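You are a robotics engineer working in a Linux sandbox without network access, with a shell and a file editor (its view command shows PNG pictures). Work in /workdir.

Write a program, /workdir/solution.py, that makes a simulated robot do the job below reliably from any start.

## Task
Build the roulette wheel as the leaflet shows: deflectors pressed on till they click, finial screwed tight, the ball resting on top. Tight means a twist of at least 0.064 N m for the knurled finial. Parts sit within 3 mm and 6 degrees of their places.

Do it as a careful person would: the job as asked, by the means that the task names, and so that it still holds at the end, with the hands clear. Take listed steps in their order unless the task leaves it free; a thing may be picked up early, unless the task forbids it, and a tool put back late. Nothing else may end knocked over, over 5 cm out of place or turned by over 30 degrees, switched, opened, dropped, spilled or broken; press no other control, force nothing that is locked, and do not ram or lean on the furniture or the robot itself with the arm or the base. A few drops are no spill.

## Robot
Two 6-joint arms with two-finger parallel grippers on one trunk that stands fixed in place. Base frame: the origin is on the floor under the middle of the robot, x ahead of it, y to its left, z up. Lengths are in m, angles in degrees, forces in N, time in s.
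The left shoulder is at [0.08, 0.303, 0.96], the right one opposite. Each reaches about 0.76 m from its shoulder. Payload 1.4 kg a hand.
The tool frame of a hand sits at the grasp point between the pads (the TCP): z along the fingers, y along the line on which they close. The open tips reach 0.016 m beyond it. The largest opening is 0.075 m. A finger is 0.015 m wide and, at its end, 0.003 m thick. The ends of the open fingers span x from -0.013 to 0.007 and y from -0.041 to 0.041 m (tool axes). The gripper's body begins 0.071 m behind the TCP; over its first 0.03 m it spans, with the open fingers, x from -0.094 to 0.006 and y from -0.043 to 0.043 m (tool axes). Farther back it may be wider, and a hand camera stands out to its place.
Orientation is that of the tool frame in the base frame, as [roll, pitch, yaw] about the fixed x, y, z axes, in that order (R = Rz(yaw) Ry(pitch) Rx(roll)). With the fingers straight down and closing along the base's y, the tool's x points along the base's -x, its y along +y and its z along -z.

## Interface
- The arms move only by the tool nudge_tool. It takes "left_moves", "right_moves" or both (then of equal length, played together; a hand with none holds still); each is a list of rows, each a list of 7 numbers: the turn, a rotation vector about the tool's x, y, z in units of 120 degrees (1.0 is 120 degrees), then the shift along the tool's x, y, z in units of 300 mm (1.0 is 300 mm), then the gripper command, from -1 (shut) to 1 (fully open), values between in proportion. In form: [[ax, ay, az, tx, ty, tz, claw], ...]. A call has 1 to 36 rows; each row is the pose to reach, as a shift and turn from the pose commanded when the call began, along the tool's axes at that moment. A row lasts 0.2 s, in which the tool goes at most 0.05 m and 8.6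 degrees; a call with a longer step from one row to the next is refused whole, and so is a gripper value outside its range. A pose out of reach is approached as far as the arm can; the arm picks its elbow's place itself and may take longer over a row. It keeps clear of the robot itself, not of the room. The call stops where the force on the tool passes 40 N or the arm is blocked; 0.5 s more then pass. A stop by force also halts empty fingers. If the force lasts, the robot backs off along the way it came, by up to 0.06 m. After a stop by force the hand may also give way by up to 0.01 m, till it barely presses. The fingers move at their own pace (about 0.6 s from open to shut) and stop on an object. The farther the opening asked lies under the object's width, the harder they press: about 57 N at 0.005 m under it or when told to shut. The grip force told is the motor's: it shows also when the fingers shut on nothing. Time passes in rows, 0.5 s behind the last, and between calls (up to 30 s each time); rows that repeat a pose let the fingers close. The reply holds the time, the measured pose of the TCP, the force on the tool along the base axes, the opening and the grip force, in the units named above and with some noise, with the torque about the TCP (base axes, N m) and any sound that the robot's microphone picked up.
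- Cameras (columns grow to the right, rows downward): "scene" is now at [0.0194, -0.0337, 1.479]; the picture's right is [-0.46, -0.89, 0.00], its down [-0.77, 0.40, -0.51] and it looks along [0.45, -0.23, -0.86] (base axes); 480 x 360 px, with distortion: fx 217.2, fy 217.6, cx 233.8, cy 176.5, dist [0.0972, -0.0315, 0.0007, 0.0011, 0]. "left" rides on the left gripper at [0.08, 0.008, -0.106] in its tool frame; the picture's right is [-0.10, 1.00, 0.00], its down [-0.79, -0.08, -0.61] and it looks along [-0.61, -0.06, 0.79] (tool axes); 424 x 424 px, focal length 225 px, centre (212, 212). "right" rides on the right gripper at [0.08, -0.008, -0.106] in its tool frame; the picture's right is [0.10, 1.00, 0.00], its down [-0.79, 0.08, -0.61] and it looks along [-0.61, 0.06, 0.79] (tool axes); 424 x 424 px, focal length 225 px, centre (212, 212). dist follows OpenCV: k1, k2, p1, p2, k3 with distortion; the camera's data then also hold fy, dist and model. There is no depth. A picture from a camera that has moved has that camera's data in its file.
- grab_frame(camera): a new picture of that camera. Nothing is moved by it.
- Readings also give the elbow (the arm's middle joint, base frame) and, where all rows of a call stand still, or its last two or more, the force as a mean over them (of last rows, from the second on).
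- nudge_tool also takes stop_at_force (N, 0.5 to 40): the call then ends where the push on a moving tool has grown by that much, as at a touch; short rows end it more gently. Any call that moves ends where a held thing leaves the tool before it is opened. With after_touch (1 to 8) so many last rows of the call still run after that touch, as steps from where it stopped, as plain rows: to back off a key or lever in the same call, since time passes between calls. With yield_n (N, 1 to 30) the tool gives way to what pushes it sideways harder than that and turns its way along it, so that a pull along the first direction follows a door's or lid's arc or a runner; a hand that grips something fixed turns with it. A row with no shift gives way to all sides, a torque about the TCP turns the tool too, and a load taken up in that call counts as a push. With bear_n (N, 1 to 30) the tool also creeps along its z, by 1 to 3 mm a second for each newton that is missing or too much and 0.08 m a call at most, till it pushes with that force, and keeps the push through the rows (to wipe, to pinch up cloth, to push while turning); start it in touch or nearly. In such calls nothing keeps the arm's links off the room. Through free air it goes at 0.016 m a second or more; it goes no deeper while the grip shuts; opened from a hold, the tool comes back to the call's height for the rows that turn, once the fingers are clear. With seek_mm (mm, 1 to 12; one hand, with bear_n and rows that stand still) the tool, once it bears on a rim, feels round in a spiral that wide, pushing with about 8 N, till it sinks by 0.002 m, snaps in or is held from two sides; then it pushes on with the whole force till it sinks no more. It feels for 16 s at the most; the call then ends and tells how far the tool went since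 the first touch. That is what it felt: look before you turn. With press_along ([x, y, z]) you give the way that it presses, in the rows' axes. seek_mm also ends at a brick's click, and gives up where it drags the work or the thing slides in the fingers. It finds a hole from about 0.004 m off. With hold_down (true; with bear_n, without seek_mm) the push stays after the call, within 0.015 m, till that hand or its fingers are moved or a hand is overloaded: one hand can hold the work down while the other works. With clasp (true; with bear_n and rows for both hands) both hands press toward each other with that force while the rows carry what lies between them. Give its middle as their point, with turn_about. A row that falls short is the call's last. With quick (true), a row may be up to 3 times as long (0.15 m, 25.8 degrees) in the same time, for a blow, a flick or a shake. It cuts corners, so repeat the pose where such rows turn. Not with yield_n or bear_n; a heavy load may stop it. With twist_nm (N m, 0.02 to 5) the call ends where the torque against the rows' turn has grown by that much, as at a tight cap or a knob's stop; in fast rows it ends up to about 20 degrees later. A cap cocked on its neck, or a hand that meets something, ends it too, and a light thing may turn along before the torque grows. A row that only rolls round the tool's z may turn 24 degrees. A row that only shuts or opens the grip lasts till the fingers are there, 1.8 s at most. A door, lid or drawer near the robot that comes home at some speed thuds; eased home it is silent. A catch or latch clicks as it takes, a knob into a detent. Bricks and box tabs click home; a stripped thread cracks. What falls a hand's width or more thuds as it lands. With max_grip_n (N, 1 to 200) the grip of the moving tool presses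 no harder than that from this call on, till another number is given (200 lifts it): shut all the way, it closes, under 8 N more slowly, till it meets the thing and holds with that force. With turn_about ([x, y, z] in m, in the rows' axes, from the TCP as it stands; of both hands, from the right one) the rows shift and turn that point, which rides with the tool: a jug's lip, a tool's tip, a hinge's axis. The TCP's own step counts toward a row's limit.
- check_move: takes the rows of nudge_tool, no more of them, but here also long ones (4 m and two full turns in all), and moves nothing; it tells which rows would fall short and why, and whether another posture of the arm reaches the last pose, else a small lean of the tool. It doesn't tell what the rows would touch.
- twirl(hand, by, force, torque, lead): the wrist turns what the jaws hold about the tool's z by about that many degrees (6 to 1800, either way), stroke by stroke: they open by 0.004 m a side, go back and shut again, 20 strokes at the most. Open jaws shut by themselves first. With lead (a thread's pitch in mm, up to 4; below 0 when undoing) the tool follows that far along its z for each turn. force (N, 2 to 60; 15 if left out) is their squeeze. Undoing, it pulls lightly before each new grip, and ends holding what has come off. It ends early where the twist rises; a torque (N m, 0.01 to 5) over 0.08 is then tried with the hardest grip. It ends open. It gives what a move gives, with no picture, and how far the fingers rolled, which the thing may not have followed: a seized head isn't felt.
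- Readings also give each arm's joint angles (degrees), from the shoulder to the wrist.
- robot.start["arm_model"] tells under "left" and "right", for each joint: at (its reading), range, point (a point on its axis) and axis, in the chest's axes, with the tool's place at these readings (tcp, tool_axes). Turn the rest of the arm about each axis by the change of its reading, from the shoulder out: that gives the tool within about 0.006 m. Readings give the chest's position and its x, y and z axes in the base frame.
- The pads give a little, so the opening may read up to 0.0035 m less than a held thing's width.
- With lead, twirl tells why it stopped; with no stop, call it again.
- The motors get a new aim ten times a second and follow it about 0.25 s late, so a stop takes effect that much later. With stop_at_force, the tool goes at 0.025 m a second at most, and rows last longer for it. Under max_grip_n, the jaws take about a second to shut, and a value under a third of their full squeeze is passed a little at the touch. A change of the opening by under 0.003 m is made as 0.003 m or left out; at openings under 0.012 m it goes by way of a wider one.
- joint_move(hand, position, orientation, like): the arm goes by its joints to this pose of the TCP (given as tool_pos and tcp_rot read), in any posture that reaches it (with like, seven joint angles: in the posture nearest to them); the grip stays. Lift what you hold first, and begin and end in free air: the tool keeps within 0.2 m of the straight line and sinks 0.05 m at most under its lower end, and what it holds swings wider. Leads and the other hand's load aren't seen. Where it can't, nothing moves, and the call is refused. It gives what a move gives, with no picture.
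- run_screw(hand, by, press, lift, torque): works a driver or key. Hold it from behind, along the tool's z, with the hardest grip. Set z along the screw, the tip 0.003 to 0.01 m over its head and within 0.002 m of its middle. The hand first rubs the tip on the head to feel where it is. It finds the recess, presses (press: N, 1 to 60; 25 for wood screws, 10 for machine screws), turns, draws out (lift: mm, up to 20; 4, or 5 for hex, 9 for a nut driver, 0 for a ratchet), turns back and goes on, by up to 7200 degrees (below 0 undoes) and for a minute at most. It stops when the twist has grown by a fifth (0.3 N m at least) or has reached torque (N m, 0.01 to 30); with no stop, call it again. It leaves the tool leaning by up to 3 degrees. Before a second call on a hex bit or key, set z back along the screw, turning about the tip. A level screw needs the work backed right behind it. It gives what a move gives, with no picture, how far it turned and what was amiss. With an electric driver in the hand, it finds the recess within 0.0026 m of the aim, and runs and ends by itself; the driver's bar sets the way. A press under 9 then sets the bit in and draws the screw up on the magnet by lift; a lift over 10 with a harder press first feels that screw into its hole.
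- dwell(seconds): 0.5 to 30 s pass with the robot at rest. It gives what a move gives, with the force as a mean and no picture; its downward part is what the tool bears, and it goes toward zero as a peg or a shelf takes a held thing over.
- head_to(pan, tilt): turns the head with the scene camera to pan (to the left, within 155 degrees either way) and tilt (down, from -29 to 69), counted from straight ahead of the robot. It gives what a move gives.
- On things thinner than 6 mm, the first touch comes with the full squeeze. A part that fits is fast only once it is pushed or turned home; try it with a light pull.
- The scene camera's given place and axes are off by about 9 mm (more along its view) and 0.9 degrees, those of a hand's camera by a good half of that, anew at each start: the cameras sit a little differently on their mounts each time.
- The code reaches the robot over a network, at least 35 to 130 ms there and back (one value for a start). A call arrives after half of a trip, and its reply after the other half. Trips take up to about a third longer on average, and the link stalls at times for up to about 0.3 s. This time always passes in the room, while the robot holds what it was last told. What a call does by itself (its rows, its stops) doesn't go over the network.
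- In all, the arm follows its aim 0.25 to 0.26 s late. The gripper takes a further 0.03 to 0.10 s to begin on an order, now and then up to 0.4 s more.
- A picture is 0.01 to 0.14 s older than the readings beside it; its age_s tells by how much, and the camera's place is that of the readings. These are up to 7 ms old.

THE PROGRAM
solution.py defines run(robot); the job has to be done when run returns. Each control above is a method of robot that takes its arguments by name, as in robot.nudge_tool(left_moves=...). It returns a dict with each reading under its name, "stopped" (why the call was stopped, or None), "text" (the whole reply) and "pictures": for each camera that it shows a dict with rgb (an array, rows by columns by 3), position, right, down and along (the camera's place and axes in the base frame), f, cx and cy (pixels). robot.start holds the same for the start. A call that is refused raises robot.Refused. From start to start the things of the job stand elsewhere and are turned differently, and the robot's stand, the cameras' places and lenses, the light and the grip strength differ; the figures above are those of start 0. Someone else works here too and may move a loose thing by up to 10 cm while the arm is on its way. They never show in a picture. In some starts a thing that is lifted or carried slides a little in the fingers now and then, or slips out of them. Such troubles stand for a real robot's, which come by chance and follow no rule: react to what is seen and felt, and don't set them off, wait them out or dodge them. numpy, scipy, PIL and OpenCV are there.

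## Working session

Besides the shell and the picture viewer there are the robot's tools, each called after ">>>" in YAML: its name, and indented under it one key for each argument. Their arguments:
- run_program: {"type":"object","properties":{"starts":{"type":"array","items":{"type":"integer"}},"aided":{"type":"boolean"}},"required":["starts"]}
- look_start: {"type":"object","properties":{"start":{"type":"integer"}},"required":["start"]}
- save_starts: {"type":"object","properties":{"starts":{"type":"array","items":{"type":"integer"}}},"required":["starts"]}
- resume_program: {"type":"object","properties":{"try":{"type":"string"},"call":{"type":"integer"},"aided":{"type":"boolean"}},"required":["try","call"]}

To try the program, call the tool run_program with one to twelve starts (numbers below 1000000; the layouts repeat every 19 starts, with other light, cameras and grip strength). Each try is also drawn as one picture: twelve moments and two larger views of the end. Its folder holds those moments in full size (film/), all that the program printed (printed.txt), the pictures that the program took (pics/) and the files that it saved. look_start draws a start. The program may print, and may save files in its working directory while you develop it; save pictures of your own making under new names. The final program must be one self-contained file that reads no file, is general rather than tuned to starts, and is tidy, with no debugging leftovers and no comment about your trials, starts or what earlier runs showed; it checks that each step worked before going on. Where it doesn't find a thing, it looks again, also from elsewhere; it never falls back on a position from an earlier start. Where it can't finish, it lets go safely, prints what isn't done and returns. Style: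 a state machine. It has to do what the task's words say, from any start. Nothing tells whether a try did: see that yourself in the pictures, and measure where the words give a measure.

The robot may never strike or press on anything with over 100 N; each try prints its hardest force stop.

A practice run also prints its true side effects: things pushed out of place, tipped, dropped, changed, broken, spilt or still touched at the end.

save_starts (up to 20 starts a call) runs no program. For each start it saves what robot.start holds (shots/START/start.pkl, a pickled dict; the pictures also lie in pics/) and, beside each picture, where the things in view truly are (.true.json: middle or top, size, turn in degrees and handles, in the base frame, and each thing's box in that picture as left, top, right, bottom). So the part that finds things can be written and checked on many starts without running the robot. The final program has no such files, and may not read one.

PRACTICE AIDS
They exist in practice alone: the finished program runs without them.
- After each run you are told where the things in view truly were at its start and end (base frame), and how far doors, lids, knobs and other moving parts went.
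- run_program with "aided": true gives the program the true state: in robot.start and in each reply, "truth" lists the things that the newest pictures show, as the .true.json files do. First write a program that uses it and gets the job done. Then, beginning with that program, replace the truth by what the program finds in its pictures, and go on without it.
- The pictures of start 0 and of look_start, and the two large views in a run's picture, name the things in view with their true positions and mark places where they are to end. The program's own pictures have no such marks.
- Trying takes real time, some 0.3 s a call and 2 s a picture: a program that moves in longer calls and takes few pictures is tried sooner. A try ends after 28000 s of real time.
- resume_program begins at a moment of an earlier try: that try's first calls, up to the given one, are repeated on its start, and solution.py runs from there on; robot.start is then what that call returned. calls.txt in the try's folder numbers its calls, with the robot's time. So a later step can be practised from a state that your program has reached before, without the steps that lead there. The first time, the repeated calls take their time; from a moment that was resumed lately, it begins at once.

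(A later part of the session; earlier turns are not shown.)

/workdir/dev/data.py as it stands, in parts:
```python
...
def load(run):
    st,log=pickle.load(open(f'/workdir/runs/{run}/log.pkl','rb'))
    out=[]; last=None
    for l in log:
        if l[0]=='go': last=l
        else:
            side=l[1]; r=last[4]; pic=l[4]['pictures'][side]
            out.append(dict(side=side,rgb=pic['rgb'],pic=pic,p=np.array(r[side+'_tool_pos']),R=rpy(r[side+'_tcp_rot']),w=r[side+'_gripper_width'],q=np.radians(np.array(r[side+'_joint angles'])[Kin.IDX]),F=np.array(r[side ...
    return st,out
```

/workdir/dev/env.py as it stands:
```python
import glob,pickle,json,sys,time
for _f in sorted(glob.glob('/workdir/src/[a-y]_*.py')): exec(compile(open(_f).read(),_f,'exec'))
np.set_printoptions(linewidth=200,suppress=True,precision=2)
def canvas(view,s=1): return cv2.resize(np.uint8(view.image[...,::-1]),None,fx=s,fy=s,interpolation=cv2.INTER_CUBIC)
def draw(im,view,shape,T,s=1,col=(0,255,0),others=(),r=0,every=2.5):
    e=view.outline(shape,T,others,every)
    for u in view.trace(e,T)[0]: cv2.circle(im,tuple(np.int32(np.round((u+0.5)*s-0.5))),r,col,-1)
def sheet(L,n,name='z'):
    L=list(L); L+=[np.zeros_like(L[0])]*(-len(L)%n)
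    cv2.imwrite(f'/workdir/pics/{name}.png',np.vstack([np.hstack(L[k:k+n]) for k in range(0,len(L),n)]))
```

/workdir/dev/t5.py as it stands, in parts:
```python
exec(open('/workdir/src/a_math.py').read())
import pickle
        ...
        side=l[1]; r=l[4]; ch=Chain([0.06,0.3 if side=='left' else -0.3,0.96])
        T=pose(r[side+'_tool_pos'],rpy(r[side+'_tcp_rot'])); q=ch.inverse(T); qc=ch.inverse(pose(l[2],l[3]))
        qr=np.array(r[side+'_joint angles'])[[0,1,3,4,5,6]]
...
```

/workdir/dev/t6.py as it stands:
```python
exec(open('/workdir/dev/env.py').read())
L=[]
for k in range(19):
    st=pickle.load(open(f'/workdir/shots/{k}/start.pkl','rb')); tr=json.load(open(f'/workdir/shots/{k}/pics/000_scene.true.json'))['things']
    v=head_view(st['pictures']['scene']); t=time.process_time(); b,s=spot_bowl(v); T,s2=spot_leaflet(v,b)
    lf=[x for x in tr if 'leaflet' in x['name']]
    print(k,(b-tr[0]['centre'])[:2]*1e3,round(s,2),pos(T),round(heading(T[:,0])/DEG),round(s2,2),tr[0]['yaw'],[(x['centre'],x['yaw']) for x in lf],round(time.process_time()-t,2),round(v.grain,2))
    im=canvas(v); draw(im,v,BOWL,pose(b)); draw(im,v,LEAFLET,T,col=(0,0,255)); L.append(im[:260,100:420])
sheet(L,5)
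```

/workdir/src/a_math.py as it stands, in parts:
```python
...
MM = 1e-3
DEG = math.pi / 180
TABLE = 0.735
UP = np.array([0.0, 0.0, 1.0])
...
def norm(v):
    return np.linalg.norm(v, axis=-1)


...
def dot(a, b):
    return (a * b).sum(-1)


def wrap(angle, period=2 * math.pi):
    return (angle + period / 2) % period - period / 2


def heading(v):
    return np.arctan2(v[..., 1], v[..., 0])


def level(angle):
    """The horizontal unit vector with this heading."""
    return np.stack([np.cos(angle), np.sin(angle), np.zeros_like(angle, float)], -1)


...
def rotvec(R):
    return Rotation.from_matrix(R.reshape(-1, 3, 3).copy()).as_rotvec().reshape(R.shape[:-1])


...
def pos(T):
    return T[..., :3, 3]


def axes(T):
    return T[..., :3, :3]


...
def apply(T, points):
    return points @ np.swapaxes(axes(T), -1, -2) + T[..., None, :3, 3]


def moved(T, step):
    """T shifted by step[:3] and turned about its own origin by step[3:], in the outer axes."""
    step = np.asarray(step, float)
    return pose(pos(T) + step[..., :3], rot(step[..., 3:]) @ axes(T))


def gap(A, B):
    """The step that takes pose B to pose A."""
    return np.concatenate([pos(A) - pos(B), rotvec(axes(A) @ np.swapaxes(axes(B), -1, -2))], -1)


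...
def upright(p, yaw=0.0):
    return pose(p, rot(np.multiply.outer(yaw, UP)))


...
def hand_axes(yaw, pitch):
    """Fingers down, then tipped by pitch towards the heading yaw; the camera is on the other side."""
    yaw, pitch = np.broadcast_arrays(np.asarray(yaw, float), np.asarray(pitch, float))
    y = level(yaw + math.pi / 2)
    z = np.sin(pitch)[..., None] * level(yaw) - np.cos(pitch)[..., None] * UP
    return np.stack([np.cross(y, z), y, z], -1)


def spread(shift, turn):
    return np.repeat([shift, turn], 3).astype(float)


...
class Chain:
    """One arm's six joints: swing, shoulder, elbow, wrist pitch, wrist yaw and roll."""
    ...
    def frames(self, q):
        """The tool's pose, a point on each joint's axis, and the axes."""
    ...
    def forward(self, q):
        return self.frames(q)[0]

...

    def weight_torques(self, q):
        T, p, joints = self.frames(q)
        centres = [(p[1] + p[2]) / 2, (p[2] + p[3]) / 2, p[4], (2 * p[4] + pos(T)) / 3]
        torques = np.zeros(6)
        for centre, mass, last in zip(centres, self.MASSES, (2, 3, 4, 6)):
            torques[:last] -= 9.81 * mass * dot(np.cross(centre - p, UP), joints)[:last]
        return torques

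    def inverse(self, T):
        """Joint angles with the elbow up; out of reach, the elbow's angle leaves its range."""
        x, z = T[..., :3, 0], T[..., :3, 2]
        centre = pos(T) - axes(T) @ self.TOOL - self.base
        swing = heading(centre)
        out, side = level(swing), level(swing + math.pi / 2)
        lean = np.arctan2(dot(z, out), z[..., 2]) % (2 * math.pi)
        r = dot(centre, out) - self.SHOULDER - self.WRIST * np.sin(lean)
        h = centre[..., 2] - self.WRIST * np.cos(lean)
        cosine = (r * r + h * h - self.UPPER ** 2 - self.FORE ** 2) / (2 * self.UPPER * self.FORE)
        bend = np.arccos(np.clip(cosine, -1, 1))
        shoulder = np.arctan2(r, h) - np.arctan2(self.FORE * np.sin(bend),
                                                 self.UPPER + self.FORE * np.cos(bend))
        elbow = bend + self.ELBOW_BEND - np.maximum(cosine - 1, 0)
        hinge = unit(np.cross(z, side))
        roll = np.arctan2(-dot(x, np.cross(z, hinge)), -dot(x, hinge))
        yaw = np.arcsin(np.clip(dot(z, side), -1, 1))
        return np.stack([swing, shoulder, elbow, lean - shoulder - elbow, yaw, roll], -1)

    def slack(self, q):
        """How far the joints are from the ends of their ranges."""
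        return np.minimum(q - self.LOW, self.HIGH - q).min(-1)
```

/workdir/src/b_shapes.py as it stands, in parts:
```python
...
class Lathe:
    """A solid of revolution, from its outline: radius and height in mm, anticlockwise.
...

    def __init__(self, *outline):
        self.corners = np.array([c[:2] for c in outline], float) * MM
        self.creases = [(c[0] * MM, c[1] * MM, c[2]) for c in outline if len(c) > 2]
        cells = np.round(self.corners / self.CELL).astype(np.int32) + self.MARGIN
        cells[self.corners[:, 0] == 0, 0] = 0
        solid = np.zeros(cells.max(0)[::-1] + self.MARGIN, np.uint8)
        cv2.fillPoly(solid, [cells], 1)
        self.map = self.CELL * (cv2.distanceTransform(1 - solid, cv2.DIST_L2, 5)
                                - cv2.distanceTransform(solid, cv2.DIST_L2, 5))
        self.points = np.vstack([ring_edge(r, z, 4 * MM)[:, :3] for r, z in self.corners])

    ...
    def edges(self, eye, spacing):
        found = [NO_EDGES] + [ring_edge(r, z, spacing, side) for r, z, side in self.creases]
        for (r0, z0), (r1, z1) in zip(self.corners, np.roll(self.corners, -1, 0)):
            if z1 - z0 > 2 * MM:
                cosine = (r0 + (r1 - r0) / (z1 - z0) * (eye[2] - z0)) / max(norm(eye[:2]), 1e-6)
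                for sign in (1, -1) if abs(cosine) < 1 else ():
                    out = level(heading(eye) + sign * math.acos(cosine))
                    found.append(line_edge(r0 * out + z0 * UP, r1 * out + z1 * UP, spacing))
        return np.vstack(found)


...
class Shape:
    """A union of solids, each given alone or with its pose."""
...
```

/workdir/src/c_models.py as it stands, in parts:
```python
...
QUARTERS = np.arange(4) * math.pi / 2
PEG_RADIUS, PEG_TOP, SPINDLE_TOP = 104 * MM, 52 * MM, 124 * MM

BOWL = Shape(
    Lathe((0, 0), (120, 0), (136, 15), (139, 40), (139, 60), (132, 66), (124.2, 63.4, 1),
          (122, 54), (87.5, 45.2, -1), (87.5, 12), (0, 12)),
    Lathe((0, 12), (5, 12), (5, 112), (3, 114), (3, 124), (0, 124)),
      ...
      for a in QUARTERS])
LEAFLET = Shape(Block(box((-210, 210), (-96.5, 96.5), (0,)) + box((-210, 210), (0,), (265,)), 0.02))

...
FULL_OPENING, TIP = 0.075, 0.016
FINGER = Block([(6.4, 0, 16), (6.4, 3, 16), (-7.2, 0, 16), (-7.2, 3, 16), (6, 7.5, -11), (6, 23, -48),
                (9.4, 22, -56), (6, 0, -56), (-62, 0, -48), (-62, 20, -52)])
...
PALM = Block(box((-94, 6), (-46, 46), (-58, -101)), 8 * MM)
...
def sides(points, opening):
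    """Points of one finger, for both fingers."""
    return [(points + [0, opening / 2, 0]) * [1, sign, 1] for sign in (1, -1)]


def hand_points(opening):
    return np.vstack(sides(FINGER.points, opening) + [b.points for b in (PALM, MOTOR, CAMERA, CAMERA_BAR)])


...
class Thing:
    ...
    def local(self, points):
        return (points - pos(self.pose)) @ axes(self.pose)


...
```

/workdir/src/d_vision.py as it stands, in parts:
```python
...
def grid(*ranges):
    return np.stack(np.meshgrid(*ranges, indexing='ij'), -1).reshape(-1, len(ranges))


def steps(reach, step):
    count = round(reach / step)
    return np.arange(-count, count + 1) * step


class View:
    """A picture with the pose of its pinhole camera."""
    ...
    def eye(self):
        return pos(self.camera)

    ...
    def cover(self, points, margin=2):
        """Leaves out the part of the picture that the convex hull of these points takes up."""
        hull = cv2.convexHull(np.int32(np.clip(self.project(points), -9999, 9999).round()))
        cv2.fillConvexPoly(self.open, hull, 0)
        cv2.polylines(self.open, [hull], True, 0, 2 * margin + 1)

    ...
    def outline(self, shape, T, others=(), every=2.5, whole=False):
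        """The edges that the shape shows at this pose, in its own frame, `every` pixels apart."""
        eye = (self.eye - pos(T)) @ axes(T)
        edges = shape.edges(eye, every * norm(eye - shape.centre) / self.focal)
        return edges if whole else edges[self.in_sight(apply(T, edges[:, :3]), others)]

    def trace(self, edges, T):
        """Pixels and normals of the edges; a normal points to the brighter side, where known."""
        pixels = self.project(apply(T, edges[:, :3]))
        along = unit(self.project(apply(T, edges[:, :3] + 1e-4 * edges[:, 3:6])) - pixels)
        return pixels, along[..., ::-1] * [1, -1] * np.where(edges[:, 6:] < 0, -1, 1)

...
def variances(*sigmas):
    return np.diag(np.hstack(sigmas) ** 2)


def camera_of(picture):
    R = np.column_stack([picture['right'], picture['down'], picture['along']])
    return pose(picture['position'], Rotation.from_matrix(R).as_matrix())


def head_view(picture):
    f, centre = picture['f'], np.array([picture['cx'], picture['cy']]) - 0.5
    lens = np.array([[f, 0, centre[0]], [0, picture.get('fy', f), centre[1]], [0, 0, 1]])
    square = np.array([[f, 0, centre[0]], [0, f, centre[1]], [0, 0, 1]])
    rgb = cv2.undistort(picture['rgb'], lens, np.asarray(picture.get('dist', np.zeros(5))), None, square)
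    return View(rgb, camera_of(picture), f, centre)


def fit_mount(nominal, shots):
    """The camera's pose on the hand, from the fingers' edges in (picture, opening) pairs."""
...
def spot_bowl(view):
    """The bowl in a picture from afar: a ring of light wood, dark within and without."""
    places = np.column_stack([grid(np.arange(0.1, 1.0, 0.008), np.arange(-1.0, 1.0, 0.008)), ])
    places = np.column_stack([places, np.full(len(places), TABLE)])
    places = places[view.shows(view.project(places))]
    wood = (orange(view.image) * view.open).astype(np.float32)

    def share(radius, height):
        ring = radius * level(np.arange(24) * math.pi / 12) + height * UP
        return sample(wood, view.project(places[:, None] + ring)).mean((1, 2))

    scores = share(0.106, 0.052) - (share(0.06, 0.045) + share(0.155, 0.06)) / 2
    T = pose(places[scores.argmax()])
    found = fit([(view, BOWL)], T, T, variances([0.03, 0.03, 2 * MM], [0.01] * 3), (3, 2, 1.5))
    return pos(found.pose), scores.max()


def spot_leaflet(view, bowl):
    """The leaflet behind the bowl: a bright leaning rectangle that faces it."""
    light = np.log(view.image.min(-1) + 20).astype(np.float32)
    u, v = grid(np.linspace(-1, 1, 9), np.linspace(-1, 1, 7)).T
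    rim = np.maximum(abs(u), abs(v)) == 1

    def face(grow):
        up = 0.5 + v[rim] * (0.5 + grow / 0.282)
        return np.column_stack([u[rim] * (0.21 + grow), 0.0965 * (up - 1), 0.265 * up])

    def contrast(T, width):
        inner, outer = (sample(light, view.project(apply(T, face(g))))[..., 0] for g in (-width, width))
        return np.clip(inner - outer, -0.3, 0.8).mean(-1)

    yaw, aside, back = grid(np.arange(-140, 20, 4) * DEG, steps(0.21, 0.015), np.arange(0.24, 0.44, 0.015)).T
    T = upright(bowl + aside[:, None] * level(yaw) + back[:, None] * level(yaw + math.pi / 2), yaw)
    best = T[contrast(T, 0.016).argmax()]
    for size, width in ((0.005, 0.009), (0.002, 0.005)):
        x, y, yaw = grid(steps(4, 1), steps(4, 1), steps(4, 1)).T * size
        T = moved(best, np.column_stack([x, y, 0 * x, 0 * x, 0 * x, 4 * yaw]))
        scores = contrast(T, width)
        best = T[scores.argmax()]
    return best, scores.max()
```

View /workdir/pics/z.png

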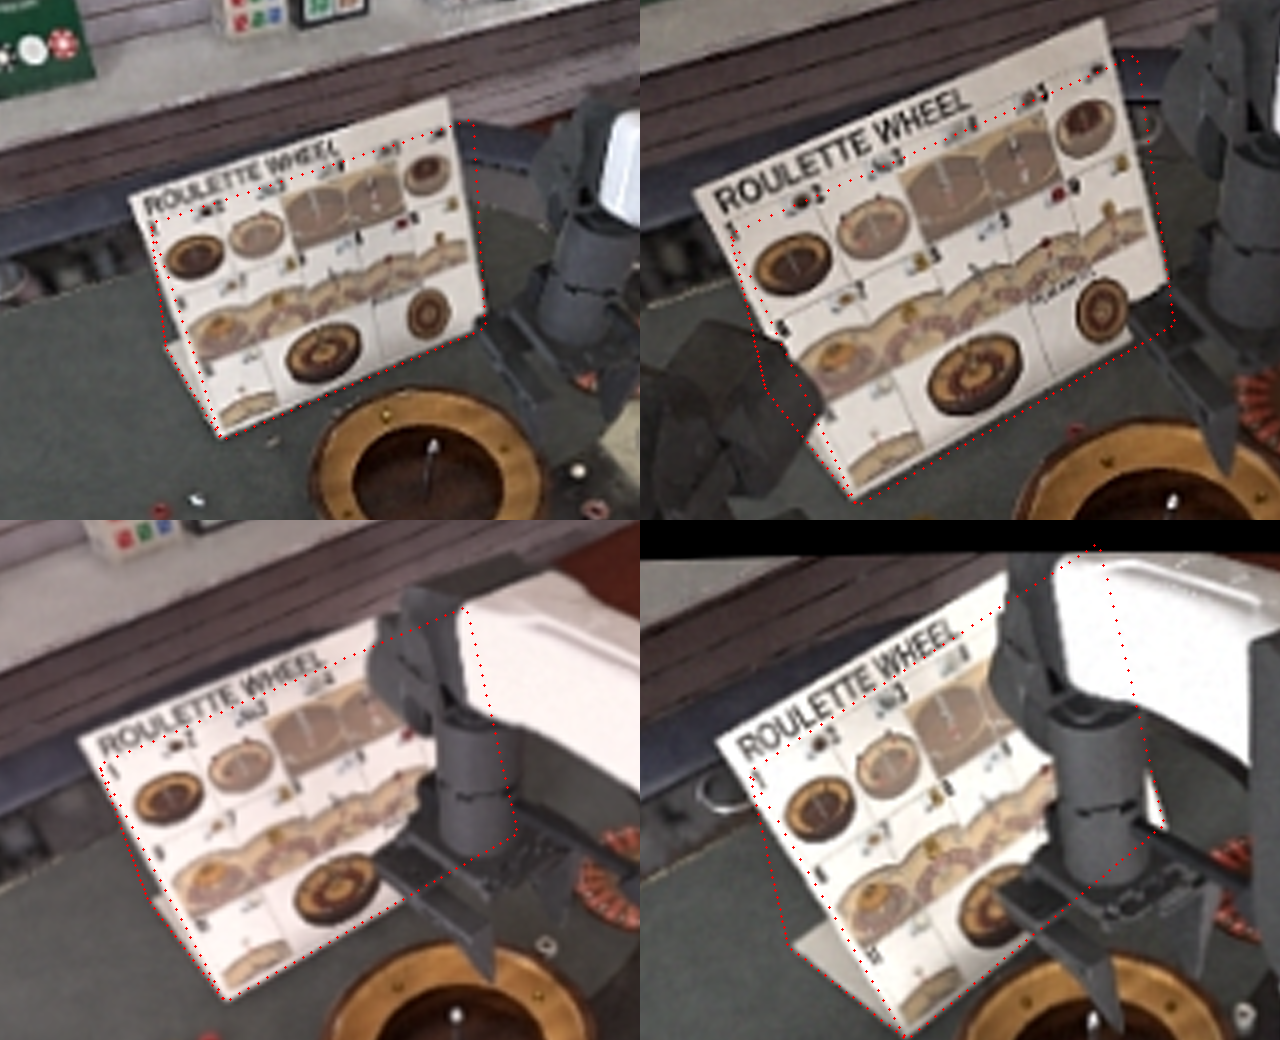

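```bash
cd /workdir/src; python3 - <<'EOF'
import re
s=open('c_models.py').read()
s=s.replace("box((-210, 210), (0,), (265,)), 0.02))","box((-210, 210), (92,), (265,)), 0.02))")
open('c_models.py','w').write(s)
s=open('d_vision.py').read()
s=s.replace("""        up = 0.5 + v[rim] * (0.5 + grow / 0.282)
        return np.column_stack([u[rim] * (0.21 + grow), 0.0965 * (up - 1), 0.265 * up])""","""        up = 0.5 + v[rim] * (0.5 + grow / 0.325)
        return np.column_stack([u[rim] * (0.21 + grow), 0.1885 * up - 0.0965, 0.265 * up])""")
s=s.replace("""    places = np.column_stack([grid(np.arange(0.1, 1.0, 0.008), np.arange(-1.0, 1.0, 0.008)), ])
    places = np.column_stack([places, np.full(len(places), TABLE)])
""","""    places = grid(np.arange(0.1, 1.0, 0.008), np.arange(-1.0, 1.0, 0.008), [TABLE])
""")
s=s.replace("grid(np.arange(-140, 20, 4) * DEG,","grid(heading(bowl) - math.pi / 2 + steps(100, 4) * DEG,\n                           ")
open('d_vision.py','w').write(s)
EOF
python3 /workdir/dev/t6.py
cat > e_arm.py <<'EOF'


# --------------------------------------------------------------------------- calibration and arms

class Trouble(Exception):
    """A step did not work out as planned."""


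class Calibration:
    """A Kalman filter over the errors of both arms' readings and the bowl's place.

    An arm's errors: six joint offsets, shift and tilt of its base, the give of three joints under
    weight, a step in the tool's frame, and what is left over at the present posture.
    """
    LEFT_OVER = spread(0.7 * MM, 0.2 * DEG)
    SIGMAS = np.hstack([np.array([1, 1, 1, 1.2, 1.2, 4]) * DEG, [6 * MM] * 3, [0.7 * DEG] * 2,
                        [0.002, 0.003, 0.006], spread(1 * MM, 0.3 * DEG), LEFT_OVER])
    SIZE = len(SIGMAS)

    def __init__(self):
        self.state = np.zeros(2 * self.SIZE + 3)
        self.state[[13, self.SIZE + 13]] = 0.01
        self.covariance = variances(self.SIGMAS, self.SIGMAS, [0.02, 0.02, 0.2])

    @property
    def bowl(self):
        return upright([*self.state[-3:-1], TABLE], self.state[-1])

    def set_bowl(self, T, shift, turn):
        self.state[-3:] = *pos(T)[:2], heading(T[:, 0])
        self.covariance[-3:], self.covariance[:, -3:] = 0, 0
        self.covariance[-3:, -3:] = variances([shift, shift, turn])

    def span(self, arm):
        return slice(arm.index * self.SIZE, (arm.index + 1) * self.SIZE)

    def hand(self, arm, q, errors=None):
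        """The true pose of the tool at these readings of the joints."""
        e = self.state[self.span(arm)] if errors is None else errors
        bent = q + e[..., :6]
        bent[..., 1:4] += e[..., 11:14] * arm.chain.weight_torques(q)[1:4]
        base = pose(arm.chain.base + e[..., 6:9], rot(e[..., 9:11] @ np.eye(2, 3))) @ pose(-arm.chain.base)
        return moved(base @ arm.chain.forward(bent) @ pose(e[..., 14:17], rot(e[..., 17:20])), e[..., 20:])

    def drift(self, arm, travel):
        """What was left over at the last posture fades as the joints move on."""
        keep, rest = math.exp(-travel / (40 * DEG)), np.arange(20, self.SIZE) + arm.index * self.SIZE
        self.state[rest] *= keep
        self.covariance[rest] *= keep
        self.covariance[:, rest] *= keep
        self.covariance[rest, rest] += (1 - keep ** 2) * self.LEFT_OVER ** 2

    def bowl_slopes(self, arm):
        """How the bowl seems to step, seen from this arm's hand, with each entry of the state."""
        errors = self.state[self.span(arm)]
        hands = self.hand(arm, arm.q, errors + 1e-5 * np.eye(self.SIZE))
        slopes = np.zeros((6, len(self.state)))
        slopes[:, self.span(arm)] = gap(self.hand(arm, arm.q) @ inv(hands) @ self.bowl, self.bowl).T / 1e-5
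        slopes[[0, 1, 5], [-3, -2, -1]] = 1
        return slopes

    def bowl_doubt(self, arm):
        slopes = self.bowl_slopes(arm)
        return slopes @ self.covariance @ slopes.T + variances(spread(0.15 * MM, 0.05 * DEG))

    def learn(self, arm, found):
        """Takes in a fit of the bowl that began from `bowl` and `bowl_doubt`."""
        doubt, seen = self.bowl_doubt(arm), inv(self.hand(arm, arm.q)) @ found.pose
        gain = self.covariance @ self.bowl_slopes(arm).T @ np.linalg.inv(doubt)
        for _ in range(2):
            self.state += gain @ gap(self.hand(arm, arm.q) @ seen, self.bowl)
        self.covariance -= gain @ (doubt - found.covariance) @ gain.T


class Arm:
    """One arm: its readings, its command, its camera, and its moves in true poses."""
    ROW_SHIFT, ROW_TURN, MOST_ROWS = 0.04, 7.5 * DEG, 36

    def __init__(self, robot, side, calibration):
        self.robot, self.side, self.calibration = robot, side, calibration
        self.index, self.sign = (0, 1) if side == 'left' else (1, -1)
        self.chain = Chain(np.add(robot.start['chest position'], [0.06, 0.3 * self.sign, 0]))
        self.q = None
        self.take(robot.start)
        self.command = self.read
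        self.claw = 1.0
        self.held = None
        self.mount = inv(self.read) @ camera_of(robot.start['pictures'][side])

    def take(self, reply):
        self.reply = reply
        turn = Rotation.from_euler('xyz', reply[self.side + '_tcp_rot'], degrees=True)
        self.read = pose(reply[self.side + '_tool_pos'], turn.as_matrix())
        self.opening = reply[self.side + '_gripper_width']
        self.force = np.array(reply[self.side + '_force'])
        before, self.q = self.q, self.chain.inverse(self.read)
        if before is not None:
            self.calibration.drift(self, norm(self.q - before))

    @property
    def pose(self):
        return self.calibration.hand(self, self.q)

    def joints_for(self, T):
        """The joint readings at which the tool truly has this pose."""
        read = T @ inv(self.pose) @ self.read
        for _ in range(3):
            q = self.chain.inverse(read)
            read = T @ inv(self.calibration.hand(self, q)) @ self.chain.forward(q)
        return self.chain.inverse(read)

    def reaches(self, T):
        """The joints' slack at true poses, roughly."""
        return self.chain.slack(self.chain.inverse(T @ inv(self.pose) @ self.read))

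    def send(self, commands, **options):
        """Runs through commanded poses, a row each."""
        for first in range(0, len(commands), self.MOST_ROWS):
            batch = np.array(commands[first:first + self.MOST_ROWS])
            relative = inv(self.command) @ batch
            rows = np.column_stack([rotvec(axes(relative)) / (120 * DEG), pos(relative) / 0.3,
                                    np.full(len(batch), self.claw)])
            self.take(self.robot.nudge_tool(**{self.side + '_moves': rows.tolist()}, **options))
            self.command = batch[-1]
            if self.reply['stopped']:
                self.command = self.read
                return False
        return True

    def eased(self, path, pace=1.0):
        """The poses of path(0..1) in rows that begin and end gently."""
        fine = gap(path(np.linspace(0, 1, 21)[1:]), path(np.linspace(0, 1, 21)[:-1]))
        rows = 20 * max(norm(fine[:, :3]).max() / self.ROW_SHIFT, norm(fine[:, 3:]).max() / self.ROW_TURN) / pace
        speeds = np.ones(max(1, math.ceil(rows)))
        if len(speeds) > 1:
            speeds = np.hstack([0.4, speeds, 0.5, 0.15])
        return path(np.cumsum(speeds) / speeds.sum())

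    def swing(self, *postures, pace=1.0):
        """Goes through postures in the joints' space."""
        commands, q = [], self.chain.inverse(self.command)
        for goal in postures:
            commands += list(self.eased(lambda u: self.chain.forward(q + np.outer(u, goal - q)), pace))
            q = goal
        if not self.send(commands):
            raise Trouble(f'the {self.side} arm was stopped: {self.reply["stopped"]}')

    def glide(self, command, pace=1.0, **options):
        """Moves the commanded pose in a straight line."""
        step = gap(command, self.command)
        return self.send(self.eased(lambda u: moved(self.command, np.outer(u, step)), pace), **options)

    def line(self, T, pace=0.5, **options):
        return self.glide(self.chain.forward(self.joints_for(T)), pace, **options)

    def set_opening(self, opening, **options):
        self.claw = float(np.clip(2 * opening / FULL_OPENING - 1, -1, 1))
        self.send([self.command] * 2, **options)

    def picture(self):
        return self.robot.grab_frame(camera=self.side)['pictures'][self.side]

    def view(self, picture=None):
        """A picture of the hand's camera, with the hand itself left out."""
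        picture, T = picture or self.picture(), self.pose
        view = View(picture['rgb'], T @ self.mount, picture['f'], (picture['cx'] - 0.5, picture['cy'] - 0.5))
        for corners in sides(FINGER.corners, self.opening) + [PALM.corners]:
            view.cover(apply(T, corners))
        return view

    def clearance(self, T, things, opening=None, enough=0.03):
        """How near the hand, with what it holds, comes to the things at true poses."""
        points = hand_points(self.opening if opening is None else opening)
        if self.held:
            points = np.vstack([points, apply(self.held.pose, self.held.shape.points)])
        points = apply(T, points)
        return np.minimum(clearance(points, things, enough), points[..., 2].min(-1) - TABLE)
EOF
```

```text
0 [-6.63 -8.34] 0.83 [ 0.75 -0.39  0.73] -104 0.52 -90.0 [] 0.27 1.0
1 [-15.74  17.97] 0.59 [ 0.66 -0.44  0.74] -106 0.48 -93.0 [] 0.22 1.0
2 [ 12.03 -13.06] 0.78 [0.67 0.28 0.73] -51 0.31 -45.0 [([0.68, 0.302, 0.868], -47.0)] 0.24 1.33
3 [-10.7   -6.19] 0.74 [ 0.65 -0.4   0.73] -95 0.33 -92.0 [([0.696, -0.4, 0.868], -93.0)] 0.21 1.0
4 [-10.84 -20.37] 0.86 [ 0.65 -0.36  0.73] -85 0.33 -93.0 [] 0.22 1.33
5 [ -8.29 -18.01] 0.78 [ 0.7  -0.31  0.74] -93 0.39 -87.0 [] 0.21 1.0
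6 [-12.07   7.54] 0.73 [0.74 0.18 0.74] -39 0.42 -45.0 [] 0.23 0.67
7 [ 3.9  -6.79] 0.73 [0.79 0.16 0.74] -60 0.42 -48.0 [] 0.24 1.0
8 [ 1.86 -7.58] 0.82 [ 0.71 -0.35  0.74] -87 0.55 -90.0 [([0.738, -0.345, 0.868], -86.0)] 0.23 1.33
9 [ 9.24 -0.04] 0.83 [ 0.73 -0.31  0.73] -92 0.53 -87.0 [] 0.24 0.67
10 [-1.27 11.57] 0.41 [ 0.77 -0.34  0.73] -91 0.37 -88.0 [] 0.23 1.33
11 [ 3.69 -4.04] 0.89 [ 0.68 -0.3   0.73] -86 0.45 -90.0 [] 0.24 1.33
12 [-9.04  0.04] 0.69 [ 0.65 -0.28  0.74] -95 0.5 -88.0 [] 0.23 1.0
13 [  7.07 -18.3 ] 0.8 [0.72 0.19 0.73] -35 0.48 -45.0 [] 0.25 1.33
14 [-12.96  -8.95] 0.69 [ 0.69 -0.35  0.73] -92 0.35 -89.0 [] 0.23 1.0
15 [-2.6  14.57] 0.79 [ 0.55 -0.66  0.73] -133 0.32 -90.0 [([0.673, -0.481, 0.868], -85.0)] 0.22 1.33
16 [ -3.11 -10.82] 0.67 [ 0.77 -0.38  0.75] -88 0.4 -90.0 [] 0.22 1.0
17 [-6.55  3.28] 0.64 [ 0.76 -0.31  0.74] -90 0.47 -90.0 [] 0.23 1.0
18 [-1.57 -0.19] 0.77 [ 0.69 -0.3   0.74] -82 0.43 -90.0 [([0.714, -0.296, 0.868], -81.0)] 0.22 1.33
```

```bash
cd /workdir/src; python3 - <<'EOF'
s=open('c_models.py').read()
old=s[s.index("BOWL = Shape("):s.index("LEAFLET =")]
new='''DISH = Lathe((0, 0), (120, 0), (136, 15), (139, 40), (139, 60), (132, 66), (124.2, 63.4, 1),
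             (122, 54), (87.5, 45.2, -1), (87.5, 12), (0, 12))
SPINDLE = Lathe((0, 12), (5, 12), (5, 112), (3, 114), (3, 124), (0, 124), sides=False)
PEGS = [(Lathe((0, -1), (5.55, -1), (5.55, 0, 0), (0, 0)), pose(PEG_RADIUS * level(a) + 51.8 * MM * UP))
        for a in QUARTERS]
BOWL = Shape(DISH, SPINDLE, *PEGS)
BARE_BOWL, PEGS_ALONE = Shape(DISH), Shape(*PEGS)
'''.replace("(87.5, 12), (0, 12))","(87.5, 12), (0, 12), sides=False)")
s=s.replace(old,new); open('c_models.py','w').write(s)
s=open('b_shapes.py').read()
s=s.replace("def __init__(self, *outline):\n","def __init__(self, *outline, sides=True):\n        self.sides = sides\n").replace("if z1 - z0 > 2 * MM:","if self.sides and z1 - z0 > 2 * MM:")
open('b_shapes.py','w').write(s)
EOF
cat > f_bench.py <<'EOF'


# ------------------------------------------------------------------------- the bench and its motions

class Bench:
    """What is known of the table, and the moves and looks that do not touch anything."""
    PARKED = np.array([40, -18, 112, 78, 0, 0]) * DEG

    def __init__(self, robot):
        self.robot = robot
        self.calibration = Calibration()
        self.arms = [Arm(robot, side, self.calibration) for side in ('right', 'left')]
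        self.leaflet = None
        self.parts = []
        self.working = None
        self.calibrated = set()

    @property
    def bowl(self):
        return Thing(BOWL, self.calibration.bowl)

    def things(self, *without):
        return [self.bowl, self.leaflet] + [p for p in self.parts if p.pose is not None and p not in without]

    # ---- moving through the air

    def parking(self, arm):
        return self.PARKED * [arm.sign, 1, 1, 1, 1, 1]

    def use(self, arm):
        """One arm works at a time; the other waits out of the way."""
        if self.working not in (None, arm):
            self.travel(self.working, self.calibration.hand(self.working, self.parking(self.working)))
        self.working = arm

    def detours(self, arm, T):
        """Postures above a pose and nearer to the shoulder, with what each costs."""
        up, back = grid([0, 0.03, 0.07, 0.12, 0.18], [0, 0.03, 0.08, 0.16]).T
        inward = -level(heading(pos(T) - arm.chain.base))
        q = arm.joints_for(pose(pos(T) + np.outer(up, UP) + np.outer(back, inward), axes(T)))
        usable = arm.chain.slack(q) > min(2 * DEG, arm.chain.slack(q[0]) - 1e-6)
        return q[usable], (up + 1.3 * back)[usable]

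    def travel(self, arm, goal, margin=0.022, pace=1.0):
        """Takes the hand to a true pose, over and round whatever is in the way."""
        self.use(arm) if arm is not self.working else None
        things = self.things()

        def room(q):
            return arm.clearance(self.calibration.hand(arm, q), things, floor=0.025)

        def is_free(a, b, least):
            count = 3 + int(abs(b - a).max() / (2.5 * DEG))
            return np.all(room(np.linspace(a, b, count)) > least)

        (exits, exit_costs), (entries, entry_costs) = self.detours(arm, arm.pose), self.detours(arm, goal)
        first, last = exits[0], entries[0]
        if arm.chain.slack(last) < 0:
            raise Trouble('a pose is out of reach')
        near_start, near_goal = (min(margin, room(q) - 2 * MM) for q in (first, last))
        short = norm(pos(goal) - pos(arm.pose)) < 0.08
        if is_free(first, last, min(near_start, near_goal) if short else margin):
            return arm.swing(last, pace=pace)
        exit_room, entry_room = room(exits), room(entries)
        for k in np.argsort(np.add.outer(exit_costs, entry_costs), axis=None):
            i, j = divmod(k, len(entries))
            if (min(exit_room[i], entry_room[j]) > margin and is_free(first, exits[i], near_start)
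                    and is_free(entries[j], last, near_goal) and is_free(exits[i], entries[j], margin)):
                return arm.swing(*[exits[i]] * bool(i), *[entries[j]] * bool(j), last, pace=pace)
        raise Trouble('no free way for the hand')

    # ---- looking

    def viewpoints(self, arm, target, distance, yaw=None, pitch=0.0, aim=18 * DEG):
        """Hand poses from which the camera sees the target below the fingers, the best first."""
        radial = heading(target - arm.chain.base)
        turn, tip, farther = grid(steps(100, 10) * DEG, np.arange(0, 61, 6) * DEG, [1, 1.2, 1.5, 2]).T
        R = hand_axes(radial + turn, tip)
        ray = np.array([-math.sin(aim), 0, math.cos(aim)])
        T = pose(target - np.einsum('nij,nj->ni', R, pos(arm.mount) + np.outer(distance * farther, ray)), R)
        cost = abs(wrap(radial + turn - (radial if yaw is None else yaw))) + 2 * abs(tip - pitch) + 3 * farther
        order = np.argsort(cost)
        for k in order[arm.reaches(T[order]) > 6 * DEG]:
            if arm.clearance(T[k], self.things(), floor=0.02) > 0.02:
                yield T[k]

    def look_at(self, arm, target, distance, **wishes):
        for T in self.viewpoints(arm, target, distance, **wishes):
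            self.travel(arm, T)
            return arm.view()
        raise Trouble('no place to look from')

    def see_bowl(self, arm, view, others=()):
        """Corrects the calibration, and the view's camera with it, from the bowl in a picture."""
        prior, doubt = self.calibration.bowl, self.calibration.bowl_doubt(arm)
        others = [p for p in self.parts if p.mounted] + list(others)
        blur = view.focal * math.sqrt(np.trace(doubt[:3, :3])) / norm(view.eye - pos(prior))
        reaches = [r for r in (24, 12, 6) if r < 5 * blur] + [3]
        start = fit([(view, BARE_BOWL)], prior, prior, doubt, reaches, others).pose
        play = min(3 * math.sqrt(doubt[5, 5]), math.pi / 4)
        if play > 1.5 * DEG:
            turns = start @ upright((0, 0, 0), steps(play, 0.25 * DEG))
            pegs = view.outline(PEGS_ALONE, start, whole=True)
            start = turns[view.score(pegs, turns, 1.0).argmax()]
        found = fit([(view, BOWL)], start, prior, doubt, (2, 1.5), others)
        self.last_bowl = found
        if found.score < 0.45 or found.count < 40:
            return False
        self.calibration.learn(arm, found)
        view.camera = arm.pose @ arm.mount
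        return True

    def find_bowl(self):
        """Parks the arms and finds the bowl and the leaflet with the head's camera."""
        for arm in self.arms:
            arm.glide(pose(pos(arm.read) + max(1.06 - arm.read[2, 3], 0) * UP, axes(arm.read)))
            arm.swing(self.parking(arm))
        first = self.robot.start['head pan, tilt'][0]
        for turn in (0, -30, 30, -60, 60):
            view = self.head_look(first + turn, 50)
            place, score = spot_bowl(view)
            if score > 0.5:
                leaflet, contrast = spot_leaflet(view, place)
                if contrast > 0.25:
                    self.leaflet = Thing(LEAFLET, leaflet)
                    self.calibration.set_bowl(upright(place, heading(leaflet[:, 0])), 0.015, 12 * DEG)
                    return
        raise Trouble('the bowl and the leaflet were not found')

    def head_look(self, pan, tilt):
        reply = self.robot.head_to(pan=float(pan), tilt=float(tilt))
        pictures = reply.get('pictures') or self.robot.grab_frame(camera='scene')['pictures']
        return head_view(pictures['scene'])

    def calibrate(self, arm):
        """Finds the camera's place on the hand and the arm's errors, from looks into the bowl."""
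        self.use(arm)
        centre = pos(self.bowl.pose) + 0.05 * UP
        radial, shots, stands = heading(centre - arm.chain.base), [], []
        for turn, pitch, distance in ((0, 10, 0.27), (-50, 10, 0.23), (50, 10, 0.23), (0, 30, 0.21)):
            goal = next(self.viewpoints(arm, centre, distance, radial + turn * DEG, pitch * DEG), None)
            if goal is not None:
                self.travel(arm, goal)
                shots.append((arm.picture(), arm.opening))
                stands.append(arm.reply)
        arm.mount, score = fit_mount(arm.mount, shots)
        seen, here = 0, self.calibration.state[-3:].copy()
        for (picture, _), reply in zip(shots, stands):
            arm.take(reply)
            seen += self.see_bowl(arm, arm.view(picture))
        if score < 0.4 or seen < 2:
            raise Trouble(f'the {arm.side} camera could not be calibrated')
        self.calibrated.add(arm)
EOF
python3 - <<'EOF'
s=open('/workdir/src/e_arm.py').read()
s=s.replace("def clearance(self, T, things, opening=None, enough=0.03):","def clearance(self, T, things, opening=None, floor=0.0, enough=0.03):").replace("points[..., 2].min(-1) - TABLE)","points[..., 2].min(-1) - TABLE - floor)")
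s=s.replace("""        bent[..., 1:4] += e[..., 11:14] * arm.chain.weight_torques(q)[1:4]""","""        bent[..., 1:4] += e[..., 11:14] * arm.chain.weight_torques(q)[..., 1:4]""")
open('/workdir/src/e_arm.py','w').write(s)
s=open('/workdir/src/a_math.py').read()
old=s[s.index("    def weight_torques"):s.index("    def inverse")]
new='''    def weight_torques(self, q):
        T, points, joints = self.frames(q)
        p = np.moveaxis(points, -2, 0)
        centres = [(p[1] + p[2]) / 2, (p[2] + p[3]) / 2, p[4], (2 * p[4] + pos(T)) / 3]
        torques = np.zeros(q.shape)
        for centre, mass, last in zip(centres, self.MASSES, (2, 3, 4, 6)):
            torques[..., :last] -= 9.81 * mass * dot(np.cross(centre[..., None, :] - points, UP), joints)[..., :last]
        return torques

'''
s=s.replace(old,new); open('/workdir/src/a_math.py','w').write(s)
EOF
cat > /workdir/dev/rec.py <<'EOF'

import pickle, time, traceback
np.set_printoptions(linewidth=200,suppress=True,precision=2)
class Rec:
    """records every call"""
    def __init__(s,robot): s.r=robot; s.start=robot.start; s.Refused=robot.Refused; s.log=[]; s.tag=None
    def __getattr__(s,name):
        def call(**kw):
            rep=getattr(s.r,name)(**kw); s.log.append((name,kw,rep,s.tag)); return rep
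        return call
    def save(s,extra=None): pickle.dump((s.start,s.log,extra),open('log.pkl','wb'))
EOF
cat > /workdir/dev/x1.py <<'EOF'

def run(robot):
    robot=Rec(robot); b=Bench(robot); out=[]; truth={}
    def note():
        for t in robot.log[-1][2].get('truth') or []:
            truth[(t['name'],round(t['centre'][0],2),round(t['centre'][1],2))]=t
    try:
        b.find_bowl(); note(); print('bowl',b.calibration.state[-3:],pos(b.leaflet.pose))
        R,L=b.arms; use=[R] if b.calibration.state[-2]<-0.15 else [R,L]
        rng=np.random.default_rng(0)
        for arm in use:
            b.calibrate(arm); print(arm.side,'cal',b.last_bowl.score,b.calibration.state[-3:],b.calibration.state[b.calibration.span(arm)][:6]/DEG,time.process_time())
            c=pos(b.bowl.pose)
            for k in range(3):
                robot.tag='bowl'; v=b.look_at(arm,c+0.05*UP,rng.uniform(0.17,0.25),yaw=heading(c-arm.chain.base)+rng.uniform(-1.3,1.3),pitch=rng.uniform(0,0.6)); note()
                T0=arm.pose; ok=b.see_bowl(arm,v); print(ok,round(b.last_bowl.score,2),gap(arm.pose,T0)/spread(MM,DEG))
            B=b.bowl.pose
            for x,y in ([(0.27,-0.05),(0.27,0.1)] if arm is R else [])+([(-0.25,-0.05),(-0.25,0.15),(-0.43,0.15),(-0.43,-0.05)] if arm is use[-1] else []):
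                robot.tag='survey'; b.look_at(arm,apply(B,np.array([[x,y,0]]))[0],0.26); note()
            for t in list(truth.values()):
                if not any(n in t['name'] for n in ('spacer','bearing','wheel','cone','turret','cross','collar','roulette ball','finial','deflector')): continue
                p=np.array(t['centre']); x=b.bowl.local(p)[0]
                if len(use)==2 and (x>0)!=(arm is R): continue
                for k in range(1 if 'defl' in t['name'] else 2):
                    robot.tag=t
                    try: b.look_at(arm,p,0.17 if 'wheel' not in t['name'] else 0.22,yaw=heading(p-arm.chain.base)+(0.8*(2*k-1)),pitch=0.35*k,aim=24*DEG)
                    except Trouble as e: print(t['name'],e)
    except Exception: traceback.print_exc()
    print('cpu',time.process_time())
    robot.save(list(truth.values()))
EOF
cat > /workdir/mk.sh <<'EOF'
#!/bin/bash
# usage: mk.sh [dev files...]   builds solution.py
cd /workdir
cat src/[a-y]_*.py > solution.py
if [ $# -eq 0 ]; then cat src/z_*.py >> solution.py; else for f in "$@"; do cat dev/$f.py >> solution.py; done; fi
python3 -m py_compile solution.py && wc -l solution.py
EOF
chmod +x /workdir/mk.sh; /workdir/mk.sh rec x1
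```

```text
1021 solution.py
```

>>> run_program:
  starts: [0]
  aided: true

```text
start 0: the program ran to its end; ended at 22 s after 14 calls; force stops 0; side effects: none; picture: runs/010_start0/film.png
truly, at the start (base frame, m): roulette bowl middle [0.434, -0.383, 0.797], turned -90.0 degrees; white spacer middle [0.35, -0.636, 0.741], turned 166.0 degrees; ball bearing middle [0.315, -0.682, 0.74], turned -172.0 degrees; numbered wheel middle [0.505, -0.65, 0.752], turned -94.0 degrees; wooden cone middle [0.319, -0.162, 0.749], turned -94.0 degrees; brass turret middle [0.41, -0.05, 0.747], turned 104.0 degrees; cross handle middle [0.44, -0.15, 0.74], turned 177.0 degrees; red collar middle [0.562, -0.026, 0.738], turned -53.0 degrees; roulette ball middle [0.35, -0.57, 0.753], turned -119.0 degrees; knurled finial middle [0.581, -0.119, 0.747], turned -111.0 degrees; diamond deflector middle [0.468, -0.038, 0.74], turned 63.0 degrees; diamond deflector middle [0.504, 0.044, 0.74], turned 151.0 degrees; ball stand middle [0.35, -0.57, 0.741], turned -119.0 degrees; brown chip carrier middle [0.556, 0.67, 0.87], turned -60.0 degrees
truly, at the end (base frame, m): roulette bowl middle [0.504, -0.403, 0.797], turned -90.0 degrees; white spacer middle [0.35, -0.636, 0.741], turned 166.0 degrees; numbered wheel middle [0.505, -0.65, 0.752], turned -94.0 degrees; wooden cone middle [0.319, -0.162, 0.749], turned -94.0 degrees; brass turret middle [0.41, -0.05, 0.747], turned 104.0 degrees; cross handle middle [0.44, -0.15, 0.74], turned 177.0 degrees; red collar middle [0.562, -0.026, 0.738], turned -53.0 degrees; knurled finial middle [0.581, -0.119, 0.747], turned -111.0 degrees; diamond deflector middle [0.468, -0.038, 0.74], turned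 63.0 degrees; diamond deflector middle [0.504, 0.044, 0.74], turned 151.0 degrees; diamond deflector middle [0.583, -0.184, 0.74], turned -116.0 degrees; ball stand middle [0.35, -0.57, 0.741], turned -119.0 degrees; roulette leaflet middle [0.755, -0.378, 0.868], turned -103.0 degrees
bowl [ 0.43 -0.39 -1.8 ] [ 0.71 -0.38  0.73]
Traceback (most recent call last):
  File "solution.py", line 1003, in run
    b.calibrate(arm); print(arm.side,'cal',b.last_bowl.score,b.calibration.state[-3:],b.calibration.state[b.calibration.span(arm)][:6]/DEG,time.process_time())
    ~~~~~~~~~~~^^^^^
  File "solution.py", line 979, in calibrate
    raise Trouble(f'the {arm.side} camera could not be calibrated')
<run_path>.Trouble: the right camera could not be calibrated
cpu 1.47974005
```

```bash
cd /workdir; cat runs/010_start0/calls.txt; python3 - <<'EOF'
exec(open('/workdir/dev/env.py').read())
st,log,ex=pickle.load(open('/workdir/runs/010_start0/log.pkl','rb'))
L=[]
for n,kw,r,tag in log:
    print(n,r.get('clock'),r.get('right_tool_pos'),r.get('right_tcp_rot'),[t['centre'] for t in r.get('truth') or [] if 'bowl' in t['name']])
    for k,p in r.get('pictures',{}).items(): L.append(cv2.resize(p['rgb'][...,::-1] if k=='scene' else p['rgb'][::-1,::-1,::-1],(424,424)))
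sheet(L,3)
EOF
```

```text
1 1.2 s nudge_tool
2 3.6 s nudge_tool
3 5.0 s nudge_tool
4 7.5 s nudge_tool
5 8.7 s head_to
6 8.8 s grab_frame
7 11.7 s nudge_tool
8 11.8 s grab_frame
9 14.5 s nudge_tool
10 14.8 s grab_frame
11 18.8 s nudge_tool
12 18.9 s grab_frame
13 21.8 s nudge_tool
14 21.9 s grab_frame
nudge_tool 1.2 [0.1584, -0.5398, 1.0361] [-179.2, -0.2, 179.9] [[0.434, -0.383, 0.797]]
nudge_tool 3.6 [0.1957, -0.4141, 0.9864] [-179.8, 8.2, 140.0] [[0.434, -0.383, 0.797]]
nudge_tool 5.0 [0.1957, -0.4141, 0.9863] [-179.8, 8.2, 140.0] [[0.434, -0.383, 0.797]]
nudge_tool 7.5 [0.1957, -0.4141, 0.9863] [-179.8, 8.2, 140.1] [[0.434, -0.383, 0.797]]
head_to 8.7 [0.1957, -0.414, 0.9863] [-179.8, 8.2, 140.1] [[0.434, -0.383, 0.797]]
grab_frame None None None [[0.434, -0.383, 0.797]]
nudge_tool 11.7 [0.3961, -0.3762, 0.9089] [-179.9, 12.2, 165.8] [[0.492, -0.4, 0.797]]
grab_frame None None None [[0.494, -0.4, 0.797]]
nudge_tool 14.5 [0.4298, -0.3763, 0.8745] [179.7, 12.3, 115.8] [[0.504, -0.403, 0.797]]
grab_frame None None None [[0.504, -0.403, 0.797]]
nudge_tool 18.8 [0.4133, -0.3952, 0.8729] [-179.8, 11.7, -144.4] [[0.504, -0.403, 0.797]]
grab_frame None None None [[0.504, -0.403, 0.797]]
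nudge_tool 21.8 [0.4008, -0.3773, 0.8496] [-179.8, 30.4, 166.4] [[0.504, -0.403, 0.797]]
grab_frame None None None [[0.504, -0.403, 0.797]]
```

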